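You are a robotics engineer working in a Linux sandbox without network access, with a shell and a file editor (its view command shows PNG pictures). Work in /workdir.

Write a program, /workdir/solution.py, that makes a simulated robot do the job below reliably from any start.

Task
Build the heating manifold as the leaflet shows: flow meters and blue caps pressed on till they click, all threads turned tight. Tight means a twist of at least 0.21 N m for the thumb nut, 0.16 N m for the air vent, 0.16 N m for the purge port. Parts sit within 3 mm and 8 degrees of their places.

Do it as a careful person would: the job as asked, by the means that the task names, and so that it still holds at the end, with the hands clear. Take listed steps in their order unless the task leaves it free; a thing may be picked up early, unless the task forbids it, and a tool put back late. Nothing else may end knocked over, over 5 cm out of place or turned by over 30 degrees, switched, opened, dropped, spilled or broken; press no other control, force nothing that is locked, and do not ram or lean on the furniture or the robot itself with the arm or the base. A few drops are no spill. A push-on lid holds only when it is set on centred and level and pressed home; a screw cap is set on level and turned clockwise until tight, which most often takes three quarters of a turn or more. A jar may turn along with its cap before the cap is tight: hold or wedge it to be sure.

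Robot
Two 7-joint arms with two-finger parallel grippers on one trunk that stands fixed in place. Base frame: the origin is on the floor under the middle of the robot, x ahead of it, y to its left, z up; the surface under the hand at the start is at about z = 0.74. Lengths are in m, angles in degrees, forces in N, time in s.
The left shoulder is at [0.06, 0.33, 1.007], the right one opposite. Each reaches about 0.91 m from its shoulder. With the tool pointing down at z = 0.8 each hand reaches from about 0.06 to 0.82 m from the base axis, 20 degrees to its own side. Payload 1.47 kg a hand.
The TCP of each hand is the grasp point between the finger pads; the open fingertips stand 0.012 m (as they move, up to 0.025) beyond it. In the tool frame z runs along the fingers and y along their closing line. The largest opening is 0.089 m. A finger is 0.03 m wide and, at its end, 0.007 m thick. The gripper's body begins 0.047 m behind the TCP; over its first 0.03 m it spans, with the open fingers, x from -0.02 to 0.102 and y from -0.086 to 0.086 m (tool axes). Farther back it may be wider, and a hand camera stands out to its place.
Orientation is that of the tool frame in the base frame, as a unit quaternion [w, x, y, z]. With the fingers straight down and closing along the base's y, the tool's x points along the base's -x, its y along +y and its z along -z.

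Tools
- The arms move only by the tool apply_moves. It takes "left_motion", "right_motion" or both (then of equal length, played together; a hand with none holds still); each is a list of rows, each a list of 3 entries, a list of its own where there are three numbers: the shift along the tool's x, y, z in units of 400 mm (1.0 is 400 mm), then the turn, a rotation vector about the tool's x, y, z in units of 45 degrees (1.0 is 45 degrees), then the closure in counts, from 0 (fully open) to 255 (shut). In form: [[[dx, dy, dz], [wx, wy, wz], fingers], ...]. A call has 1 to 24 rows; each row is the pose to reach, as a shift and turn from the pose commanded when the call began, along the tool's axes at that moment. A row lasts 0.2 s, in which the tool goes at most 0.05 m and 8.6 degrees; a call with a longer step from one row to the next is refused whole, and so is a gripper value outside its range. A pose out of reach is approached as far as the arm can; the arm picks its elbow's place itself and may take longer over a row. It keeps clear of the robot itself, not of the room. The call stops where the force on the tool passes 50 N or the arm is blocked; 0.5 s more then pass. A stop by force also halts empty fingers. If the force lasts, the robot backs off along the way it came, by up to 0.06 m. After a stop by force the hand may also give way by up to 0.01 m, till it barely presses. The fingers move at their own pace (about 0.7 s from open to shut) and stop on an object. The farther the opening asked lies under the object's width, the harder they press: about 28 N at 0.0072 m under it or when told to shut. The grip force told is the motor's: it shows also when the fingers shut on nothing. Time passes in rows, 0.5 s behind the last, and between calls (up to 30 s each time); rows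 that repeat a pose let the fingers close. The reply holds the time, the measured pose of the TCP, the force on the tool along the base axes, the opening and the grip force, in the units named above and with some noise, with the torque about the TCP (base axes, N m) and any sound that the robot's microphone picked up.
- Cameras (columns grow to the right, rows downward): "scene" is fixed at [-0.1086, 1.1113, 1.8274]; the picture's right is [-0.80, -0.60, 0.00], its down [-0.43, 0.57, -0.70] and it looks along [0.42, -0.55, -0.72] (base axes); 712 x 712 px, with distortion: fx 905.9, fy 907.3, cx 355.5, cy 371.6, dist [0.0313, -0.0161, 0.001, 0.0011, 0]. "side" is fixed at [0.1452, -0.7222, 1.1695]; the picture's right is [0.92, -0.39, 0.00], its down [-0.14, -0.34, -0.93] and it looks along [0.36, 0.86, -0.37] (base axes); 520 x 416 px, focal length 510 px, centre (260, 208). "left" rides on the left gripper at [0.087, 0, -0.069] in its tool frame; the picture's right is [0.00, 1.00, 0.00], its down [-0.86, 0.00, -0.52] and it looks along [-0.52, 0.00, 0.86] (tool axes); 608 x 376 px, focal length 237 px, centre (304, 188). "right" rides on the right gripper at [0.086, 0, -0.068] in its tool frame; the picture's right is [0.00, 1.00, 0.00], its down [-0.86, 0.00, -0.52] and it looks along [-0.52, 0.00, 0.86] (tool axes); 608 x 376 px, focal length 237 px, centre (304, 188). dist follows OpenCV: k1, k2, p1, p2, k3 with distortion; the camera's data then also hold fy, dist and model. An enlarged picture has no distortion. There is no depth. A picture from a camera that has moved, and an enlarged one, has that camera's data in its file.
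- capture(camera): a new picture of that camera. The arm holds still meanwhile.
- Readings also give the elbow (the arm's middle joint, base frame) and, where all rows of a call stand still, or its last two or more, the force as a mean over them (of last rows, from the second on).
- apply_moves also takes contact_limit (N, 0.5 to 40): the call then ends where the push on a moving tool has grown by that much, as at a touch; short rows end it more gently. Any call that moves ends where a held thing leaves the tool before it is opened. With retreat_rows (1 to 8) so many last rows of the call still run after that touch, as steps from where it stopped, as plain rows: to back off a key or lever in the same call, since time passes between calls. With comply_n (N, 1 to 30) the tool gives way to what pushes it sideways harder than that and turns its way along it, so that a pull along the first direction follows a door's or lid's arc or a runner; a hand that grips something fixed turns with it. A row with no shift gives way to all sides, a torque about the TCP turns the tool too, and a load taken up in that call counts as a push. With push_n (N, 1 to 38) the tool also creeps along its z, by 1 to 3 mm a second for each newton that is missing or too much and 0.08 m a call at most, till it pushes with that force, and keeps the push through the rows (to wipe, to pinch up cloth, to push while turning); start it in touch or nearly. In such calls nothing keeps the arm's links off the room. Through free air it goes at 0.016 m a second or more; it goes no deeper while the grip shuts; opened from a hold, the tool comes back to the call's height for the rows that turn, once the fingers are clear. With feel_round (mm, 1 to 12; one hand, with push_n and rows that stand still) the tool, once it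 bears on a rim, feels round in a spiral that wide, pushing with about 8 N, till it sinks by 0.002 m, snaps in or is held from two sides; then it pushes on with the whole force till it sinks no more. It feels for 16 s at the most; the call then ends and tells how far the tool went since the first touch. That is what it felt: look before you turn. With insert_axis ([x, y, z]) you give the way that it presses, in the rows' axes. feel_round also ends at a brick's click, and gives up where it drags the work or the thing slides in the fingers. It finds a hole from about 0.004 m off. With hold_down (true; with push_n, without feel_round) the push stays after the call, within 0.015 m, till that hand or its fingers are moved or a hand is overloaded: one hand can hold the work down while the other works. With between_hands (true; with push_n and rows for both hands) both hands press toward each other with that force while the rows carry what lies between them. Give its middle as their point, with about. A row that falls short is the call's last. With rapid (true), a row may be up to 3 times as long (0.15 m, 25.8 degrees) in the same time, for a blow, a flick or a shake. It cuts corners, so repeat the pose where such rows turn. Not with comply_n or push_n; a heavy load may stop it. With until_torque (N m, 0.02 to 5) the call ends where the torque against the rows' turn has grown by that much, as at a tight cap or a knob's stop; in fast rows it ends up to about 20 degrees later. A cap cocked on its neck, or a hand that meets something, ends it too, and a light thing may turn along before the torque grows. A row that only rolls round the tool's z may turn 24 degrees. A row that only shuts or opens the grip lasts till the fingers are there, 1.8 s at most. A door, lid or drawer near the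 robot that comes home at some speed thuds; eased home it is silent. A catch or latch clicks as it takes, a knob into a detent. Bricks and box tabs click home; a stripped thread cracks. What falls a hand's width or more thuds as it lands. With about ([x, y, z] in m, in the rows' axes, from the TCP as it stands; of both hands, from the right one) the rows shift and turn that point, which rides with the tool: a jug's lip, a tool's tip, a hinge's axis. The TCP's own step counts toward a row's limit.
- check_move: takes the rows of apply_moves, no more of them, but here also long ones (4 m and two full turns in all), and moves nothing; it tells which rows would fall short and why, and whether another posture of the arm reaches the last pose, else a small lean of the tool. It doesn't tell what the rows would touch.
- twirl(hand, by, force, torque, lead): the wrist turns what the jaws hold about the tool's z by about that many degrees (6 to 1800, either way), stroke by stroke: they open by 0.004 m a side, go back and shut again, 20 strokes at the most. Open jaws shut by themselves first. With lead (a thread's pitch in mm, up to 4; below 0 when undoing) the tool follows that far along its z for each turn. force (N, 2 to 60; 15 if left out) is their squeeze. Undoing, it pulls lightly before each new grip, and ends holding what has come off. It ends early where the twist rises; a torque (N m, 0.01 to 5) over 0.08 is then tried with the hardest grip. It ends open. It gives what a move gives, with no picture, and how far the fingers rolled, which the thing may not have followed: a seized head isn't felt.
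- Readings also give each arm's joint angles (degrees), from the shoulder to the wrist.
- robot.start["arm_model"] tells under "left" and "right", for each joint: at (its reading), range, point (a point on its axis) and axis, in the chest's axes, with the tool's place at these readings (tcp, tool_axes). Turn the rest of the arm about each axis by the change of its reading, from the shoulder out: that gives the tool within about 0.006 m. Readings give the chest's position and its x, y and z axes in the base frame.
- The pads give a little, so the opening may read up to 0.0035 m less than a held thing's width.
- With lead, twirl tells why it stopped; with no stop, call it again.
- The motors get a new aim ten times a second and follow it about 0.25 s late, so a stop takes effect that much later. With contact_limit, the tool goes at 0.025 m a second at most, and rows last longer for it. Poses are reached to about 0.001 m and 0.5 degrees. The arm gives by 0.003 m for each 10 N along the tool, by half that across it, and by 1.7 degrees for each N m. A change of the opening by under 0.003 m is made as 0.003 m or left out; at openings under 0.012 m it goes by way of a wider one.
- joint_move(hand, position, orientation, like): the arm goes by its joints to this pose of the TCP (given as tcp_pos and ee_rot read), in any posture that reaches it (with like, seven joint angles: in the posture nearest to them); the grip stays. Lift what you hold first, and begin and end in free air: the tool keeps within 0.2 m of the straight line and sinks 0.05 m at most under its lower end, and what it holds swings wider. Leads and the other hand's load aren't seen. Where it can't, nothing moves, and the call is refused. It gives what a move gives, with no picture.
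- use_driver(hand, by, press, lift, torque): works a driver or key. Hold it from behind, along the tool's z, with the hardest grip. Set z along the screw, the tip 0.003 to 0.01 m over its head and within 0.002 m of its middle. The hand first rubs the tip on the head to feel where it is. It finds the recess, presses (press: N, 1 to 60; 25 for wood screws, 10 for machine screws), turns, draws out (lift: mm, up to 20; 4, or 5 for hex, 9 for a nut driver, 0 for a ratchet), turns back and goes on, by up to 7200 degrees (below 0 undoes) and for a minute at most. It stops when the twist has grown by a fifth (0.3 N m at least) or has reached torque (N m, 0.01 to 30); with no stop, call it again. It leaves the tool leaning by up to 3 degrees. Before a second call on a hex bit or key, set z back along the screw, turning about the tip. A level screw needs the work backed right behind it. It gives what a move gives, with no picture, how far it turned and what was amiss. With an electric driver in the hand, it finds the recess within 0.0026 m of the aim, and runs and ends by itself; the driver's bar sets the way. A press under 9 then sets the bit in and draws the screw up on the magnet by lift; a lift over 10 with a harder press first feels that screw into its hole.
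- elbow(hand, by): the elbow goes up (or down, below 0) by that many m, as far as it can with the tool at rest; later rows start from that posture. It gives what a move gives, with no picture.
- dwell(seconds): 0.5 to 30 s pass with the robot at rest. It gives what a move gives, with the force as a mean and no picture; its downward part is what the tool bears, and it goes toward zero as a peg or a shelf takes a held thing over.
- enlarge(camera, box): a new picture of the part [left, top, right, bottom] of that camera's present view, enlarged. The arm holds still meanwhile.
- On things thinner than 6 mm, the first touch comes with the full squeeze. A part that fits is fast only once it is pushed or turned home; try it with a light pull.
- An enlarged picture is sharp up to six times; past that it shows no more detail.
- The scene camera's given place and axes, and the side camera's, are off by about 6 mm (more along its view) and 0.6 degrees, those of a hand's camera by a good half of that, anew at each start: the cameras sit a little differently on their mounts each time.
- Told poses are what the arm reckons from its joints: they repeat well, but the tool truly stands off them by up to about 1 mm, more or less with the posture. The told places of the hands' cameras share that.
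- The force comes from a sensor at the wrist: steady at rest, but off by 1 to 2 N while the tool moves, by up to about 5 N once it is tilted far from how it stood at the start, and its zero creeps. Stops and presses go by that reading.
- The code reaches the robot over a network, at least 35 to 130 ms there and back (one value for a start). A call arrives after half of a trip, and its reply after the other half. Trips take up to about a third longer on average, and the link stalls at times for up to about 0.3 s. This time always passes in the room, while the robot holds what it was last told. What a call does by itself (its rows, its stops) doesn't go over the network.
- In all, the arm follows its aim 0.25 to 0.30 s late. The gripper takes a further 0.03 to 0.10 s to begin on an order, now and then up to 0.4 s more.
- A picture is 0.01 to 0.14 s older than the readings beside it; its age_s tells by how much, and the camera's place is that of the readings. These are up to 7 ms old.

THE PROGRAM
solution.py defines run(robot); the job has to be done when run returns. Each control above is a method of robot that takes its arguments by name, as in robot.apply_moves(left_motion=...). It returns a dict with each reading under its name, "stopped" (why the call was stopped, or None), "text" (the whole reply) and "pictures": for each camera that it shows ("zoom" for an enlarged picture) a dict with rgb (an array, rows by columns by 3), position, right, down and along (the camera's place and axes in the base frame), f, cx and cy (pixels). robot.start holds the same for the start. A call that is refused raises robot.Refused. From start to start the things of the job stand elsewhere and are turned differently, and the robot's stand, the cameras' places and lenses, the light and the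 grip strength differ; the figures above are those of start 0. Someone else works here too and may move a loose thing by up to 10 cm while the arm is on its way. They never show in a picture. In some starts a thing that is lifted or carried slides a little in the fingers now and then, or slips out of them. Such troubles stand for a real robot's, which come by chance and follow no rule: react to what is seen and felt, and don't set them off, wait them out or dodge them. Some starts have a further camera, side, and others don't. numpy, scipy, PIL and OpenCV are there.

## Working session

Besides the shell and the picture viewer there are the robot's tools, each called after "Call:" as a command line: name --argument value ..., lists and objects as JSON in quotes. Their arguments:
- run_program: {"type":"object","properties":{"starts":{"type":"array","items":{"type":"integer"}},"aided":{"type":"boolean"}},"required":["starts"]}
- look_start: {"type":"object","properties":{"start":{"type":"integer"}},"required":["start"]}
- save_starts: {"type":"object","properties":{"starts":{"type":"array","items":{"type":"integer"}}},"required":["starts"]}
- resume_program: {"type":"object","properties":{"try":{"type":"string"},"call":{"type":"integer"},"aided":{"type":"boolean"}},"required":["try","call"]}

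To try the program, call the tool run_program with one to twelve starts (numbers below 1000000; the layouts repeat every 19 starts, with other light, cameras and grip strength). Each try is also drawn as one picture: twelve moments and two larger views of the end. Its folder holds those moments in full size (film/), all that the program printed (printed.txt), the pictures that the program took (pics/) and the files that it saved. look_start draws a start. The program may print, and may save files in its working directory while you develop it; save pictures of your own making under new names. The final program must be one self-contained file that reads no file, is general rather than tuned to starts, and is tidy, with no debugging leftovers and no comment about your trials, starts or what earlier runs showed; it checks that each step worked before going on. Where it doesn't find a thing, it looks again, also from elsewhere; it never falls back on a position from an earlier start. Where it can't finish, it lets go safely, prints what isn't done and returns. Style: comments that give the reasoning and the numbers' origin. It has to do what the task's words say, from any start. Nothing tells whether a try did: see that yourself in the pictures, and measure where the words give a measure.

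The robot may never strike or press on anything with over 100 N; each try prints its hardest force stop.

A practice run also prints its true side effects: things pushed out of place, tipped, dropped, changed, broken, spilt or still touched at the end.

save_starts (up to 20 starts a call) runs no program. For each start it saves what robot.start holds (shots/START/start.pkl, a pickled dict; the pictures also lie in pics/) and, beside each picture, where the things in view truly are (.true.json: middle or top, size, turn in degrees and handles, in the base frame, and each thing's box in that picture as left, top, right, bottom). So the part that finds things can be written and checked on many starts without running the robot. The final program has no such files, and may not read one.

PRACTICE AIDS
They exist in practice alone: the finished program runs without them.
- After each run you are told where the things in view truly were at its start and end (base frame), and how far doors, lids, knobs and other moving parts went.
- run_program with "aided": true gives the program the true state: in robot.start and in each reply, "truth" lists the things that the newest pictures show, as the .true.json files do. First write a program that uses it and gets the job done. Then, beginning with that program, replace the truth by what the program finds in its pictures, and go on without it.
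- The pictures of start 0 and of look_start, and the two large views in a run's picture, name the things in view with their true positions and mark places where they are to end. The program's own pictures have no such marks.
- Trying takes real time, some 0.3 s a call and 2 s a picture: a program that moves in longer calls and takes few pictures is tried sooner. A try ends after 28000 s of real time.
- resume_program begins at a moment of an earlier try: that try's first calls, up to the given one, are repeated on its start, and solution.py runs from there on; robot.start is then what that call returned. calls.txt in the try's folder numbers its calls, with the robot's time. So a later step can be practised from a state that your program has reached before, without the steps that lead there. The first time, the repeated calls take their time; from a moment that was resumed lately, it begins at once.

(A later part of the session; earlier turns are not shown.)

```bash
cd /workdir && cat src/d_hand.py
```

```text
# --------------------------------------------------------------------- hands

FULL_OPENING = 88.9
SHOULDERS = {'left': (60, 330, 267), 'right': (60, -330, 267)}
PARKS = {'left': (280, 620, 300), 'right': (280, -420, 300)}        # where a hand waits while the other works


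def skin(xs, ys, zs, spacing):
    """Points on a box's faces."""
    axes = [np.linspace(low, high, int(np.ceil((high - low) / spacing)) + 1) for low, high in (xs, ys, zs)]
    points = np.stack(np.meshgrid(*axes), -1).reshape(-1, 3)
    return points[((points == points.min(0)) | (points == points.max(0))).any(1)]


FINGER_SKIN = np.vstack([solid.corners for solid in FINGER.solids[:3]] + [
    skin((-11, 11), (0, 7), (-4, 0), 4), skin((-15.4, 15.4), (0, 7), (-40, -4), 4), skin((-7.4, 7.4), (7, 14), (-37, -12), 4),
    skin((-18, 18), (0, 24), (-52, -37), 6), skin((-18, 18), (0, 38), (-60, -52), 8), skin((-18, 18), (0, 48), (-85, -60), 10)])
# The gripper's body (its first 30 mm from the task text), a box on its back, the camera with its
# bracket, and the wrist: 3 to 6 mm oversize.
PALM_SKIN = np.vstack([skin((-22, 22), (-58, 58), (-75, -44), 8), skin((-33, 33), (-58, 58), (-100, -75), 10),
                       skin((-44, 44), (-58, 58), (-160, -100), 15), skin((-63, -33), (-30, 30), (-124, -74), 10),
                       skin((80, 116), (-22, 22), (-104, -57), 9), skin((44, 100), (-12, 12), (-150, -85), 12),
                       skin((-55, 55), (-55, 55), (-320, -160), 28)])


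@cache
def hand_skin(opening):
    """Points on the hand's surface, in the tool frame."""
    return np.vstack([carry(finger.pose, FINGER_SKIN) for finger in fingers(np.eye(4), opening)] + [PALM_SKIN])


class Hand:
    """One arm with its gripper and camera."""

    def __init__(self, robot, side):
        self.robot, self.side, self.reply = robot, side, robot.start
        self.sign = 1 if side == 'left' else -1
        self.shoulder, self.park = np.array(SHOULDERS[side]), tool_pose(PARKS[side], 180)
        self.asked = self.opening           # the opening that the rows ask for
        self.load, self.in_hand = None, None        # the thing held, and its pose in the tool frame
        self.spoilt = []                    # poses at which something went wrong
        self.heard = ''
        self.table_tint = None
        told = robot.start['pictures'][side]
        self.size, self.focal = np.array(np.shape(told['rgb'])[1::-1]), told['f']
        axes = Rotation.from_matrix(np.transpose([told['right'], told['down'], told['along']]))
        self.mount = inv(self.pose) @ pose(np.array(told['position']) * 1000 - TABLE, axes.as_matrix())

    def read(self, name):
        return np.array(self.reply[f'{self.side}_{name}'])

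    @property
    def pose(self):
        w, x, y, z = self.read('ee_rot')
        return pose(self.read('tcp_pos') * 1000 - TABLE, Rotation.from_quat([x, y, z, w]).as_matrix())

    @property
    def at(self):
        return self.pose[:3, 3]

    @property
    def parked(self):
        return norm(self.at - self.park[:3, 3]) < 30

    @property
    def opening(self):
        return float(self.read('opening')) * 1000

    def call(self, control, **arguments):
        """Works a control; returns why it stopped early, if it did."""
        try:
            self.reply = getattr(self.robot, control)(**arguments)
        except self.robot.Refused as refusal:
            raise Trouble(f'the {self.side} arm refused a move: {refusal}') from None
        self.heard += str(self.reply.get('heard') or '')
        if self.load:
            self.load.pose = self.pose @ self.in_hand
            if self.opening < 3:
                name, self.load = self.load.kind.name, None
                raise Trouble(f'the {name} slipped out of the {self.side} hand')
        return self.reply.get('stopped')

    def zoom(self, centre, times):
        """A new picture of the part round a pixel, enlarged."""
        half = self.size / 2 / times
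        centre = np.clip(centre, half, self.size - half)
        reply = self.robot.enlarge(camera=self.side, box=[int(edge) for edge in (*centre - half, *centre + half)])
        return View(reply['pictures']['zoom'], self)

    def close_up(self, points, most=3):
        """A new picture that just takes in these points."""
        local = carry(inv(self.pose @ self.mount), points)
        pixels = np.clip(local[:, :2] / np.maximum(local[:, 2:], 1) * self.focal + self.size / 2, 0, self.size)
        times = np.clip((self.size / (np.ptp(pixels, axis=0) + 40)).min(), 1.05, most)
        return self.zoom((pixels.min(0) + pixels.max(0)) / 2, times)

    def posture(self, tools):
        """How the arm stands at these poses with its elbow up: the shoulder's distance from the
        wrist (649 at most) and the angles of the last three joints.

        From the arm's model: upper arm 298, forearm 351 at 12.7 degrees to its own roll axis,
        then 76 across to the last axis and 247 along it to the TCP.
        """
        def unit(vectors):
            return vectors / (norm(vectors, axis=-1, keepdims=True) + 1e-9)

        along = tools[..., :3, 2]
        flange = tools[..., :3, 3] - 247 * along - self.shoulder
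        across = unit(flange * (1, 1, 0))
        for _ in range(4):
            wrist = flange - 76 * across
            stretch, outward = norm(wrist, axis=-1, keepdims=True), unit(wrist * (1, 1, 0))
            slope = (np.arcsin(wrist[..., 2:] / stretch) - np.radians(12.7)
                     - np.arccos(np.clip((351 ** 2 + stretch ** 2 - 298 ** 2) / (702 * stretch), -1, 1)))
            forearm = outward * np.cos(slope) + UP * np.sin(slope)
            across = unit(forearm - along * np.vecdot(forearm, along)[..., None])
        roll = np.arccos(np.clip(np.vecdot(unit(np.cross(forearm, along)), np.cross(UP, outward)), -1, 1))
        bend = np.arccos(np.clip(np.vecdot(forearm, along), -1, 1))
        wind = np.arctan2(np.vecdot(across, tools[..., :3, 1]), np.vecdot(across, tools[..., :3, 0]))
        return stretch[..., 0], *np.degrees([roll, bend, wind])

    def strain(self, tools):
        """How awkward these poses are: about 1 is noticeable, infinite is out of reach."""
        stretch, roll, bend, wind = self.posture(tools)
        lean = np.degrees(np.arccos(np.clip(-tools[..., 2, 2], -1, 1)))
        cost = sum(np.maximum(excess, 0) ** 2 for excess in (
            (stretch - 590) / 30, (190 - stretch) / 40, (roll - 60) / 30, (22 - bend) / 8, abs(wind) / 110, lean / 50))
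        for spoilt in self.spoilt:      # within 30 mm and 26 degrees
            gap = inv(spoilt) @ tools
            cost = cost + 4 * ((norm(gap[..., :3, 3], axis=-1) < 30) & (np.linalg.trace(gap[..., :3, :3]) > 2.8))
        sides = tools[..., 1, 3], tools[..., 1, 3] - 247 * tools[..., 1, 2]      # of the TCP and the wrist
        apart = np.min([self.sign * (y - PARKS['right' if self.sign > 0 else 'left'][1]) for y in sides], 0)
        return np.where((stretch < 644) & (abs(wind) < 155) & (lean < 62) & (apart > 250), cost, np.inf)

    def path(self, start, goal, bow=0):
        """Poses from start to goal in steps that a row may take (32 of 50 mm, 8.2 of 8.6 degrees).

        The hand turns the way round on which its last joint does not run out.
        In its middle the way is bent away from the shoulder by bow.
        """
        (lean0, yaw0), (lean1, yaw1) = lean_and_yaw(start), lean_and_yaw(goal)
        way, by = goal[:3, 3] - start[:3, 3], wrap(yaw1 - yaw0)
        about = wrap(heading(goal[:3, 3] - self.shoulder) - heading(start[:3, 3] - self.shoulder))
        if abs(by) > 10 or abs(about) > 10:
            wound = self.posture(start)[3]
            joint = self.sign * self.read('joint angles')[6]
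            by += 360 * round((self.posture(goal)[3] - joint - wrap(wound - joint) + about - by) / 360)
        outward = (start[:3, 3] + way / 2 - self.shoulder) * (1, 1, 0)
        count = int(max((norm(way) + np.pi * abs(bow)) / 32, (abs(by) + norm(lean1 - lean0)) / 8.2)) + 1
        return [shift(*(start[:3, 3] + way * part + outward / norm(outward) * bow * np.sin(np.pi * part)))
                @ turn(*(lean0 + (lean1 - lean0) * part)) @ tool_pose((0, 0, 0), yaw0 + by * part)
                for part in np.arange(1, count + 1) / count]

    def rows(self, start, poses):
        closure = 255 * (1 - self.asked / FULL_OPENING)
        steps = [inv(start) @ goal for goal in poses]
        return {f'{self.side}_motion': [[(step[:3, 3] / 400).tolist(), (rotation_vector(step) / 45).tolist(),
                                         float(np.clip(closure, 0, 255))] for step in steps]}

    def follow(self, poses, **options):
        """Runs through the poses and settles; returns why it stopped early, if it did.

        Rows count from the commanded pose, but are worked out from the measured one,
        so that each call also takes out the error that the last one left.
        """
        start, poses = self.pose, list(poses) + [poses[-1]]
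        while poses:
            now, poses = poses[:20], poses[20:]
            stopped = self.call('apply_moves', **self.rows(start, now), **options)
            if stopped:
                return stopped
            start = now[-1]
        return None

    def move(self, goal, **options):
        return self.follow(self.path(self.pose, goal), **options)

    def grip(self, opening):
        self.asked = float(np.clip(opening, 0, FULL_OPENING))
        self.follow([self.pose])

    def force(self):
        """The force on the tool at rest."""
        if f'{self.side}_mean force' not in self.reply:
            self.call('dwell', seconds=0.5)
        return self.read('mean force')

    def nudge(self, step, rolls=(), about=(0, 0, 0)):
        """Moves the commanded pose by a small step, rolls to and fro about an upright axis, and rests."""
        poses = [shift(*step + about) @ turn(z=roll) @ shift(*-np.array(about)) @ self.pose for roll in (*rolls, 0, 0, 0)]
        return self.call('apply_moves', **self.rows(self.pose, poses))

    def raise_elbow(self):
        """Brings the elbow back over the line from shoulder to hand; it drifts off as the arm works."""
        outward = np.cross(UP, self.at - self.shoulder)
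        if abs((self.read('elbow') * 1000 - TABLE - self.shoulder) @ outward) > 110 * norm(outward):
            self.call('elbow', hand=self.side, by=0.2)
```

```bash
cd /workdir && cat src/e_plan.py
```

```text
# ------------------------------------------------------------------ planning

class Ground:
    """The heights of everything on the table, in cells of 2 mm, widened by several margins."""

    MARGINS = ((14, 0), (8, 0.4), (4, 1.5), (2, 5), (0, 20))    # each with the cost of having no more room than that
    CORNER, SHAPE = np.array([-200, -1000]), (750, 1150)

    def __init__(self, things):
        heights = np.zeros(self.SHAPE, np.float32)
        for thing in things + [Thing(MOUNT, shift(x, y)) for x, y, _ in SHOULDERS.values()]:
            points = thing.surface(1.9)[0]
            np.maximum.at(heights, self.cells(points), points[:, 2])
        self.heights = {margin: cv2.dilate(heights, cv2.getStructuringElement(cv2.MORPH_ELLIPSE, (margin + 1,) * 2))
                        for margin, _ in self.MARGINS}

    def cells(self, points):
        return tuple(((points[:, :2] - self.CORNER) / 2).astype(int).clip(0, np.subtract(self.SHAPE, 1)).T)

    def over(self, points, margin=14):
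        """How far the points could sink before one is beside or on something."""
        return (points[:, 2] - self.heights[margin][self.cells(points)]).min()

    def room(self, point):
        """How far it is from a point to the nearest thing."""
        return 2 * norm(np.argwhere(self.heights[0] > 0) - np.ravel(self.cells(point[None])), axis=1).min()

    def squeeze(self, tool, opening, least=2):
        """The cost of coming straight down to a pose; infinite if the hand has less than the least room."""
        points = carry(tool, hand_skin(round(opening)))
        if self.over(points, least) < 0.5:
            return np.inf
        return next(cost for margin, cost in self.MARGINS if self.over(points, margin) >= 0.5)


class Hold(NamedTuple):
    """Where a kind is held, and how it may be let go."""
    tips: float             # upright: the fingertips' height in the thing's frame
    station: float          # lying, or long: the place along it
    topple: float = 1       # let go leaning by this much, it still falls upright: its shape tells


# Bars are held at their balance point, between two outlets.  Parts that lie are held so far
# from the foot that the fingers stay clear of what they are then stood on.
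HOLDS = {SUPPLY: Hold(3, 5), RETURN: Hold(3, 5), STRAP: Hold(1.5, 0), NUT: Hold(4.5, 9, 62), RING: Hold(1.5, 6, 50),
         CAP: Hold(8, 24, 20), INSERT: Hold(13.5, 22), METER: Hold(21.5, 41), VENT: Hold(30, 40), PURGE: Hold(34, 38)}
STEMS = {METER: 12, INSERT: 12, VENT: 10, PURGE: 10}        # their lengths


def lowest_tip(tool, opening):
    return carry(tool, hand_skin(round(opening))[:2 * len(FINGER_SKIN)])[:, 2].min()


def pinch(thing, point, orientation, lowest, width=None):
    """The tool pose with the pads' lowest part over a point and the fingers down to this height,
    and how wide the thing is between them there."""
    def place(width):
        tool = orientation @ shift(11 * np.sin(2 * np.arcsin(orientation[2, 0])), 0, 5 - fingertip(width))
        return shift(point[0], point[1], lowest - lowest_tip(tool, width)) @ tool

    if not width:
        width, seen_from = 0, inv(place(25))
        for solid in thing.kind.solids:
            core = carry(thing.pose, np.outer(np.linspace(*np.sort(solid.corners[:, 2])[[0, -1]], 12), UP))
            x, _, z = carry(seen_from, core).T
            if ((abs(x) < 16) & (abs(z - fingertip(25) + 20) < 21) & (core[:, 2] > lowest - 0.5)).any():
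                width = max(width, 2 * norm(solid.corners[:, :2], axis=1).max())
    return place(width), width


def grasps(thing):
    """The ways to hold a thing as it rests: for each style, the width, a cost and tool poses.

    The poses of one style hold the thing alike, but for a turn about its axis.
    """
    kind, hold, foot, styles = thing.kind, HOLDS[thing.kind], thing.corners[:, 2].min(), {}
    if kind.long:
        faces, alongs = (((0, 20), (90, 10), (-90, 10)), (0, -30, 30)) if kind is STRAP else (((0, 32.4),), (0,))
        for (roll, width), tilt, yaw, along in product(faces, (0, 15, 30, 45, -15, -30, -45), (90, 270), alongs):
            tool, _ = pinch(thing, (0, hold.station + along), tool_pose((0, 0, 0), yaw, tilt), hold.tips - kind.low[2], width)
            styles[tilt, yaw, along, roll] = width, 5 * bool(along), [thing.pose @ inv(kind.tipped(roll)) @ tool]
    elif not lies(thing.pose):
        upright = thing.axis[2] > 0
        point = carry(thing.pose, (0, 0, hold.tips if upright else hold.station + 8))
        centred = Thing(kind, shift(*-point[:2]) @ thing.pose)
        for tilt in (0, 15, 25, 35, 45, -15, -30, -45) + (() if upright else (58, -58)):
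            tool, width = pinch(centred, (0, 0), tool_pose((0, 0, 0), 0, tilt), max(point[2], foot + 1.2))
            styles[tilt, upright] = width, 0, shift(*point[:2]) @ SPINS @ tool
    else:
        for tilt, flip, along in product((0, 20, 35, 45, 55, -20, -35, -45, -55), (0, 180), (0, 8, -22)):
            if 6 <= hold.station + along <= kind.high[2] - 5:
                point = carry(thing.pose, (0, 0, hold.station + along))
                orientation = tool_pose((0, 0, 0), heading(thing.axis) + flip, tilt)
                tool, width = pinch(thing, point, orientation, max(foot + 1.2, point[2] - 12))
                styles[tilt, flip, along] = width, max(abs(tilt) - 45, 0) / 10 + 2 * (tilt < 0) + 2 * bool(along), [tool]
    return {style: grasp for style, grasp in styles.items() if grasp[0] >= 10}


def snatches(thing):
    """Rough holds from above, for a tight place: at any yaw, off the middle, or leaning toward a finger.

    Yields the width, a cost and the tool pose.  The pads must reach below the widest part.
    """
    points = np.vstack([thing.corners, thing.surface(2)[0]])
    foot, top = points[:, 2].min(), points[:, 2].max()
    highest = thing.middle[2] - 2.5 if lies(thing.pose) else top - 5
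    for yaw, offset, roll in product(range(0, 360, 15), (0, -5, 5, -10, 10), (0, -10, 10, -20, 20)):
        level = tool_pose(thing.middle, yaw) @ shift(offset)
        local = carry(inv(level), points)
        ys = local[abs(local[:, 0]) < 16, 1]
        width, rise = np.ptp(ys), np.ptp(ys) * abs(np.sin(np.radians(roll))) / 2
        for height, cost in ((foot + 1.5 + 1.5 * rise, 0), (highest - rise, 1)):
            if width < 80 and foot + 1 < height - rise and height + rise <= highest + 0.1:
                tips = shift(z=height - thing.middle[2]) @ level @ shift(y=ys.min() + width / 2) @ turn(x=roll)
                yield width, cost + abs(offset) / 4 + abs(roll) / 8 + width / 20, tips @ shift(z=-fingertip(width))


SPINS = np.array([turn(z=angle) for angle in range(0, 360, 15)])


def spins(kind):
    """The turns about its axis that leave a thing as good as it was."""
    return SPINS[:1] if kind in BARS else SPINS[::12] if kind.long else SPINS


class Reach(NamedTuple):
    cost: float
    tool: np.ndarray
    opening: float


class Move(NamedTuple):
    """One hand takes a thing and puts it at a stop: a pose, on a host or (None) on the table."""
    cost: float
    hand: Hand
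    take: Reach
    give: Reach
    width: float
    host: Thing
    stop: np.ndarray
    rough: bool = False     # the thing may turn in the fingers


class Planner:
    """Finds the cheapest few moves that bring one thing somewhere.

    On the way a part can be stood in a wooden block, which gets a lying one upright, or be put
    down on the table, which turns it, brings it nearer or hands it to the other arm.
    """

    def __init__(self, thing, hands, things, spots):
        self.thing, self.kind, self.hands, self.spots = thing, thing.kind, hands, spots
        # A move is worth about a pose at the very end of the reach, and more once some have been made.
        self.each_move = 4 + 3 * thing.moves
        others = [other for other in things if other is not thing]
        self.ground, self.holes = Ground(others), []
        self.known_takes, self.known_releases, self.known_gives, self.known_routes = {}, {}, {}, {}
        for block, y in product([other for other in others if other.kind is BLOCK and self.kind in STEMS], BLOCK_HOLES):
            seat = block.pose @ shift(0, y, BLOCK_TOP - STEMS[self.kind])
            if self.ground.over(seat[None, :3, 3] + UP * 20) > 0 and norm(seat[:2, 3] - thing.middle[:2]) > 10:
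                self.holes.append((block, seat))

    def reach(self, hand, tools, width, costs=0, tight=False):
        """The best of these poses for a hand that opens a little wider than width, or None."""
        tools, best = np.reshape(tools, (-1, 4, 4)), Reach(np.inf, None, 0)
        strains = hand.strain(tools) + costs
        for index in np.argsort(strains):
            for spare, cost in ((14, 0), (7, 1), (4, 4))[:2 + tight]:
                if strains[index] + cost < best.cost:
                    cost += strains[index] + self.ground.squeeze(tools[index], width + spare, 0 if tight else 2)
                    best = min(best, Reach(cost, tools[index], width + spare), key=lambda reach: reach.cost)
        return best if np.isfinite(best.cost) else None

    def takes(self, at):
        if at.tobytes() not in self.known_takes:
            self.known_takes[at.tobytes()] = [
                (hand, style, width, cost, take) for style, (width, cost, tools) in grasps(Thing(self.kind, at)).items()
                for hand in self.hands if (take := self.reach(hand, tools, width))]
        return self.known_takes[at.tobytes()]

    def releases(self, style, grip, width, slope):
        """The ways to let go over the origin so that the thing comes to rest with its axis at this slope.

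        The hand tilts by 60 degrees at most, and its fingers need room over the table, so
        the last bit of a turn and a fall of up to 12 mm may be left to the thing's weight.
        """
        if (style, slope) not in self.known_releases:
            found = self.known_releases[style, slope] = []
            x, _, z = (tool_pose((0, 0, 0), 0) @ inv(grip))[:3, 2]
            upright = float(np.clip(-np.degrees(np.arctan2(x, z)), -60, 60))
            for tilt in {style[0], round(upright), *range(-60, 61, 15)}:
                tool = tool_pose((0, 0, 0), 0, tilt)
                held = Thing(self.kind, tool @ inv(grip))
                lean, foot = abs(angle_between(held.axis, UP) - slope), held.corners[:, 2].min()
                fall = max(1.1 + foot - lowest_tip(tool, width), 0)
                if lean < (25 if 45 < slope < 135 else HOLDS[self.kind].topple) and fall < (12 if self.kind is not INSERT or slope else 1):
                    found.append((lean / 10 + fall / 3, shift(*-held.middle[:2], fall - foot) @ tool))
        return self.known_releases[style, slope]

    def give(self, hand, style, grip, width, host, stop):
        """The best pose at which a hand with this hold leaves the thing at a stop, or None."""
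        key = hand, style, stop.tobytes()
        if key not in self.known_gives:
            tools, costs = stop @ spins(self.kind) @ grip, 0
            if host and host.kind is BLOCK:     # if the fingers are in the way, 3 mm of the stem in the hole will do
                fall = max(STEMS[self.kind] + 1.1 - lowest_tip(grip, width), 0)
                tools = shift(z=fall) @ tools if fall < STEMS[self.kind] - 3 else []
            elif not host and self.kind.long and lies(grip):      # held on its edge: from 40 degrees it falls flat
                tools = [stop @ spin @ self.kind.tipped(roll) @ grip for spin in spins(self.kind) for roll in (40, -40)]
                tools = [shift(z=max(1.1 - lowest_tip(tool, width + 7), 0)) @ tool for tool in tools]
            elif not host and not self.kind.long:
                tools, costs, over = [], [], shift(*carry(stop, self.kind.middle)[:2])
                for cost, tool in self.releases(style, grip, width, round(angle_between(stop[:3, 2], UP))):
                    turns = [turn(z=heading(stop[:3, 2]) - heading((tool @ inv(grip))[:3, 2]))] if lies(stop) else SPINS
                    tools += list(over @ turns @ tool)
                    costs += [cost] * len(turns)
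            self.known_gives[key] = self.reach(hand, tools, width, np.array(costs)) if len(tools) else None
        return self.known_gives[key]

    def move(self, at, host, stop, straight=False):
        """The cheapest move from a pose to a stop, or None; straight is with the fingers along its axis."""
        moves = []
        for hand, style, width, cost, take in self.takes(at):
            grip = inv(at) @ take.tool
            if (not straight or grip[2, 2] < -0.98) and (give := self.give(hand, style, grip, width, host, stop)):
                moves.append(Move(cost + take.cost + give.cost + self.each_move, hand, take, give, width, host, stop))
        return min(moves, key=lambda move: move.cost, default=None)

    def stops(self, rest):
        """Free places on the table for the thing to rest in this way."""
        yaws = range(0, 360, 45) if lies(rest) or self.kind.long else [0]
        points = Thing(self.kind, rest).surface(4)[0] * (1.3, 1.3, 0)
        places = [shift(*spot) @ turn(z=yaw) for spot in self.spots for yaw in yaws]
        free = [place for place in places if self.ground.over(carry(place, points)) >= 0]
        return [(None, place @ rest) for place in free[:120]]

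    @cached_property
    def upright_stops(self):
        return self.holes + ([] if lies(self.kind.rests[0]) else self.stops(self.kind.rests[0]))

    @cached_property
    def lying_stops(self):
        """Not for long things, which gain nothing by it."""
        rests = [rest for rest in self.kind.rests if lies(rest) and not self.kind.long]
        return self.stops(rests[0]) if rests else []

    def route(self, at, host, seat, count):
        """The cheapest way to a seat in exactly count moves: its cost and its first move."""
        if (at.tobytes(), count) not in self.known_routes:
            options = [(np.inf, None)]
            if count == 1:
                options += [(move.cost, move) for move in [self.move(at, host, seat, straight=True)] if move]
            for stop in self.upright_stops if count == 2 else self.lying_stops if count == 3 else []:
                if move := self.move(at, *stop):
                    detour = (norm(stop[1][:2, 3] - at[:2, 3]) + norm(stop[1][:2, 3] - seat[:2, 3])) / 500
                    wobbly = 2 * (self.kind is INSERT and not stop[0])      # it stands on a thin stem
                    options.append((move.cost + detour + wobbly + self.route(stop[1], host, seat, count - 1)[0], move))
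            self.known_routes[at.tobytes(), count] = min(options, key=lambda option: option[0])
        return self.known_routes[at.tobytes(), count]

    def toward(self, host, seat):
        """The cost and the first move of the best way to a seat; the move is None if there is no way."""
        best = np.inf, None
        for count in (1, 2, 3):
            if best[0] > count * (self.each_move + 2):
                best = min(best, self.route(self.thing.pose, host, seat, count), key=lambda option: option[0])
        return best

    def aside(self):
        """A move that just gets the thing away from where it is to where there is room, or None."""
        as_it_is = min(self.kind.rests[:1 if self.kind.long else None], key=lambda rest: abs(rest[2, 2] - self.thing.axis[2]))
        stops = [stop for _, stop in self.stops(as_it_is) if norm(stop[:2, 3] - self.thing.middle[:2]) > 80]
        moves = [move for stop in stops if (move := self.move(self.thing.pose, None, stop))]
        moves = moves or (self.roll() if self.kind in BARS else self.snatch(stops))
        return min(moves, key=lambda move: move.cost - min(self.ground.room(move.stop[:3, 3]), 100) / 20, default=None)

    def roll(self):
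        """Moves that roll a fallen bar back toward its foot, by the flats of the hexagon at one end.

        Leaning by more than 35 degrees, the lower finger would meet the table.
        """
        moves, at = [], self.thing.pose
        rolled = np.degrees(np.arctan2(-at[2, 0], at[2, 2]))
        for hand, end, flat, yaw, tilt in product(self.hands, (-150, 150), range(30, 360, 60), (90, 270), (0, 25, -25)):
            lean = wrap(rolled + flat)
            by = np.clip(lean - rolled, -35, 35) - lean
            if abs(lean) < 45 and abs(by) > 30:
                grip = turn(y=flat) @ tool_pose((0, end, abs(tilt) / 8), yaw, tilt) @ shift(z=-fingertip(36))
                take, give = (self.reach(hand, tool, 36, tight=True) for tool in (at @ grip, at @ turn(y=by) @ grip))
                if take and give:
                    moves.append(Move(take.cost + give.cost - abs(by) / 5, hand, take, give, 36, None, at @ turn(y=by), True))
        return moves

    def snatch(self, stops):
        """Rough moves with each hand's best hold.  The thing is let go with the fingers straight down."""
        moves, holds = [], [] if self.kind.long else list(snatches(self.thing))
        for hand in self.hands:
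            takes = [(take, width) for width, cost, tool in holds if (take := self.reach(hand, tool, width, cost, tight=True))]
            for take, width in sorted(takes, key=lambda pair: pair[0].cost)[:1]:
                tool = tool_pose((0, 0, 0), 0)
                held = Thing(self.kind, tool @ inv(take.tool) @ self.thing.pose)
                tool = shift(*-held.middle[:2], max(-held.corners[:, 2].min(), fingertip(width) + 1.1)) @ tool
                moves += [Move(take.cost + give.cost, hand, take, give, width, None, stop, rough=True) for stop in stops
                          if (give := self.reach(hand, shift(*carry(stop, self.kind.middle)[:2]) @ SPINS @ tool, width))]
        return moves
```

```bash
cd /workdir && cat src/f_bench.py
```

```text
# ------------------------------------------------------- knowing the table

# Where each hand looks from, so that the pictures overlap and cover all that the arms can reach.
LOOKOUTS = {'left': ((330, 250), (520, 250), (520, 560), (330, 560)),
            'right': ((330, -280), (520, -280), (520, -20), (330, -20))}


# Each further look over the table is taken from places that are off these by so much.
DETOURS = ((0, 0), (-30, 70), (30, -70), (40, 90), (-50, -90))


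def lookout(x, y):
    """A pose from which the camera sees about 500 by 350 mm round a spot, steeply from above."""
    return tool_pose((x, y, 300), 180, np.interp(x, (330, 520), (20, 37)))


class Bench:
    """What is known of the things on the table, and how the hands get about over them."""

    def __init__(self, robot):
        self.hands = [Hand(robot, side) for side in ('left', 'right')]
        self.things, self.area, self.walls, self.spots = [], None, None, []
        self.doubted = []           # things that were not where they were thought to be
        self.detours = cycle(DETOURS)

    def all(self, kind):
        return [thing for thing in self.things if thing.kind is kind]

    def group(self, host):
        """A thing with all that has been put in or on it."""
        return [host] + [rider for thing in self.things if thing.host is host for rider in self.group(thing)]

    def apart_from(self, things):
        return [thing for thing in self.things if thing not in things]

    def look_over(self, hand, detour):
        """Takes a picture from each of a hand's lookouts, and yields it while the hand is still there."""
        for spot in LOOKOUTS[hand.side]:
            self.travel(hand, lookout(*np.add(spot, detour)), FULL_OPENING)
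            hand.grip(FULL_OPENING)
            yield hand.zoom((304, 141), 4 / 3)      # leaves out the gripper's body

    def survey(self):
        """Learns how the cameras sit and see, and finds the table and the things on it."""
        first, views = [View(hand.robot.start['pictures'][hand.side], hand) for hand in self.hands], []
        detour = next(self.detours)
        for hand in self.hands:
            own, close = [], []
            for view, opening in zip(self.look_over(hand, detour), (60, 30, 45, 10)):
                own.append(view)
                hand.grip(opening)
                close.append(hand.zoom((304, 242 + opening / 3), 304 / (80 + 0.8 * opening)))
            calibrate(hand, close)
            hand.table_tint = table_tint(own)
            views += own
        self.area = find_table(views)
        self.note('survey', None, first + views)
        find(LARGE, views + first, self.things, self.area)
        find(KINDS, views, self.things, self.area)
        self.note('found', None, [], len(self.things), min(thing.dbg for thing in self.things))
        for _ in range(2):
            if any(lacking(kind, self.things) for kind in KINDS):
                self.review()
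        # The table's edges are not known well, but between the parts there surely is table.
        self.walls = ConvexHull([thing.middle[:2] for thing in self.things if thing.kind is not LEAFLET]).equations
        spots = plan(self.area, 50).reshape(-1, 2)
        self.spots = sorted(spots[self.astray(spots) < 0], key=lambda spot: norm(spot - (420, 150)))

    def astray(self, points):
        """How far points are outside the patch of table that the parts first lay on."""
        return (points[:, :2] @ self.walls[:, :2].T + self.walls[:, 2]).max(1)

    def review(self):
        """Looks over the table again, from other places, and brings what is known up to date."""
        detour = next(self.detours)
        views = [view for hand in self.hands for view in self.look_over(hand, detour)]
        self.note('review', None, views)
        hosts = [thing for thing in self.things if not thing.host and len(self.group(thing)) > 1]
        for group in map(self.group, hosts):
            whole = as_one(group)
            for seen in find([whole.kind], views, self.apart_from(group), self.area, [whole]):
                motion = seen.pose @ inv(whole.pose)
                self.note('group', group[0], [], seen.dbg, seen.middle - whole.middle)
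                if abs(seen.corners - whole.corners).max() > 3:        # else close looks knew it better
                    for thing in group:
                        thing.pose = motion @ thing.pose
        former = [thing for thing in self.things if not thing.host and thing not in hosts and thing.kind is not LEAFLET
                  and sureness(copy(thing), views, self.apart_from([thing]), 2) < 0.35]
        self.note('gone', None, [], *[(t.kind.name, t.middle) for t in former])
        self.things, self.doubted = self.apart_from(former), former + self.doubted
        found = find(LARGE, views, self.things, self.area, self.doubted) + find(KINDS, views, self.things, self.area, self.doubted)
        for thing in found:
            self.note('found', thing, [], thing.middle, angle_between(thing.axis, UP), thing.dbg)
            if thing.kind not in LARGE and not self.examine(thing, 0.25 - 0.07 * thing.doubts):
                self.doubt(thing)
        # What does not show from afar is sought from close by, round where it last was.  A large
        # thing may just be hidden, so it is taken to be where it was till a close look says otherwise.
        for thing in sorted(self.doubted, key=lambda thing: thing.doubts):
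            if lacking(thing.kind, self.things) and thing.doubts < 4 and thing not in found:
                if thing.kind in LARGE and not thing.doubts or self.examine(thing, 0.3, spread=90):
                    self.things.append(thing)
                    self.note('restored', thing, [], thing.middle, thing.doubts)
                else:
                    thing.doubts += 1
        self.doubted = [thing for thing in self.doubted if lacking(thing.kind, self.things) and thing not in self.things]

    def peer(self, spot, others, count, spread=35):
        """Close views of a spot that the others do not hide, from different sides."""
        tools = np.array([shift(*spot) @ tool_pose((0, 0, 0), yaw, tilt) @ shift(z=-120)
                          for yaw in range(0, 360, 30) for tilt in (-30, 0, 20)])
        sights = carry(inv(shift(*spot)), (tools @ self.hands[0].mount)[:, :3, 3])
        sights /= norm(sights, axis=1, keepdims=True)
        # Best is a clear view from 35 degrees off the vertical, and then one from across that.
        costs, views = 20 * np.isfinite(cast(spot + UP, sights, others)[0]) + 8 * abs(sights[:, 2] - 0.82), []
        for _ in range(count):
            options = [(costs + np.minimum(hand.strain(tools), 50) + 2 * hand.parked, hand) for hand in self.hands]
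            totals, hand = min(options, key=lambda option: option[0].min())
            self.travel(hand, tools[totals.argmin()], FULL_OPENING)
            hand.grip(FULL_OPENING)
            views.append(hand.close_up(spot + skin((-spread, spread), (-spread, spread), (-5, 5), 2 * spread)))
            costs = costs + 15 * np.maximum(sights @ sights[totals.argmin()] - 0.65, 0)
        return views

    def examine(self, thing, least=0.25, spread=40):
        """Looks closely from two sides for a thing that may have tumbled; returns whether it is there.

        It may also have fallen into the hole that one of its kind was lost over.
        """
        others = self.apart_from([thing])
        views = self.peer(thing.middle, others, 2, spread)
        hunches = [thing] + [lost for lost in self.doubted if lost.kind is thing.kind and lost.host and lost is not thing]
        sure, best = identify(hunches, views, others, spread + 5)
        if sure > least:
            thing.doubts *= norm(best.middle - thing.middle) < 5
            thing.pose, thing.perched, thing.host = best.pose, best.perched, best.host
        self.note('examine', thing, views, thing.middle, *DBG)
        return sure > least

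    def doubt(self, thing):
        """Takes a thing off the map, till it is seen again."""
        thing.doubts += 1
        self.things, self.doubted = self.apart_from([thing]), [thing] + self.doubted

    def travel(self, hand, goal, opening=None):
        """Goes up, across and down to the goal, or to as low over it as is well clear of everything.

        There is room to go to the given opening there.  The other arm gets out of the way first.
        """
        for other in self.hands:
            if other is not hand and not other.parked:
                self.cross(other, other.park)
        self.cross(hand, goal, opening)

    def cross(self, hand, goal, opening=None, over_table=30):
        ground, start = Ground(self.apart_from([hand.load])), hand.pose
        body = np.vstack([hand_skin(round(hand.opening)), hand_skin(round(opening or hand.opening))])
        if hand.load:
            body = np.vstack([body, carry(inv(start), np.vstack([hand.load.corners, hand.load.surface(8, -UP)[0]]))])

        def floor(tool):
            """The least height of the TCP.  A load is carried low, so that it has not far to fall."""
            points = carry(tool, body)
            return tool[2, 3] - min(ground.over(points) - 20, points[:, 2].min() - (over_table if hand.load else 60))

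        def at_height(tool, height):
            return shift(z=height - tool[2, 3]) @ tool

        routes = []
        for bow in (0, -70, 70, -140, 140):
            poses = [start] + hand.path(start, goal, bow)
            between = [pose((a[:3, 3] + b[:3, 3]) / 2, a[:3, :3]) for a, b in zip(poses, poses[1:])] + [goal]
            floors = np.maximum([floor(tool) for tool in poses], [floor(tool) for tool in between])
            floors[0] = max(floors[0], start[2, 3])
            # The arm follows a row late and cuts corners, so it climbs a row early, by 35 mm a row.
            rows = abs(np.subtract.outer(*[np.arange(len(poses))] * 2))
            heights = np.maximum((floors - 35 * np.maximum(rows - 1, 0)).max(1), 0 if hand.load else min(start[2, 3], goal[2, 3]))
            poses = np.array(list(map(at_height, poses, heights)))
            cost = np.minimum(hand.strain(poses), 20).max() + heights.mean() / 25 + abs(bow) / 200
            if hand.load:       # it must not fall far, nor off the table
                cost += heights.mean() / 12 + max(self.astray(poses[:, :3, 3]).max(), 0) / 3
            routes.append((cost, list(poses)))
        poses = min(routes, key=lambda route: route[0])[1]
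        goal = at_height(goal, max(goal[2, 3], floor(goal)))
        stopped = hand.follow(hand.path(start, poses[0]) + poses + poses[-1:] + hand.path(poses[-1], goal))
        hand.raise_elbow()
        if stopped:
            raise Trouble(f'the {hand.side} hand was stopped on its way: {stopped}')

    def refit(self, host, views, play=1):
        """Fits a thing with its riders anew; the told height of the hand is only good to 1 mm."""
        group = self.group(host)
        return fit(group, views, self.apart_from(group), (play, play, 0.5, 0.05, 0.05, play / 2),
                   [scale for scale in (4, 2, 1, 0.5) if scale <= 2 * play])
```

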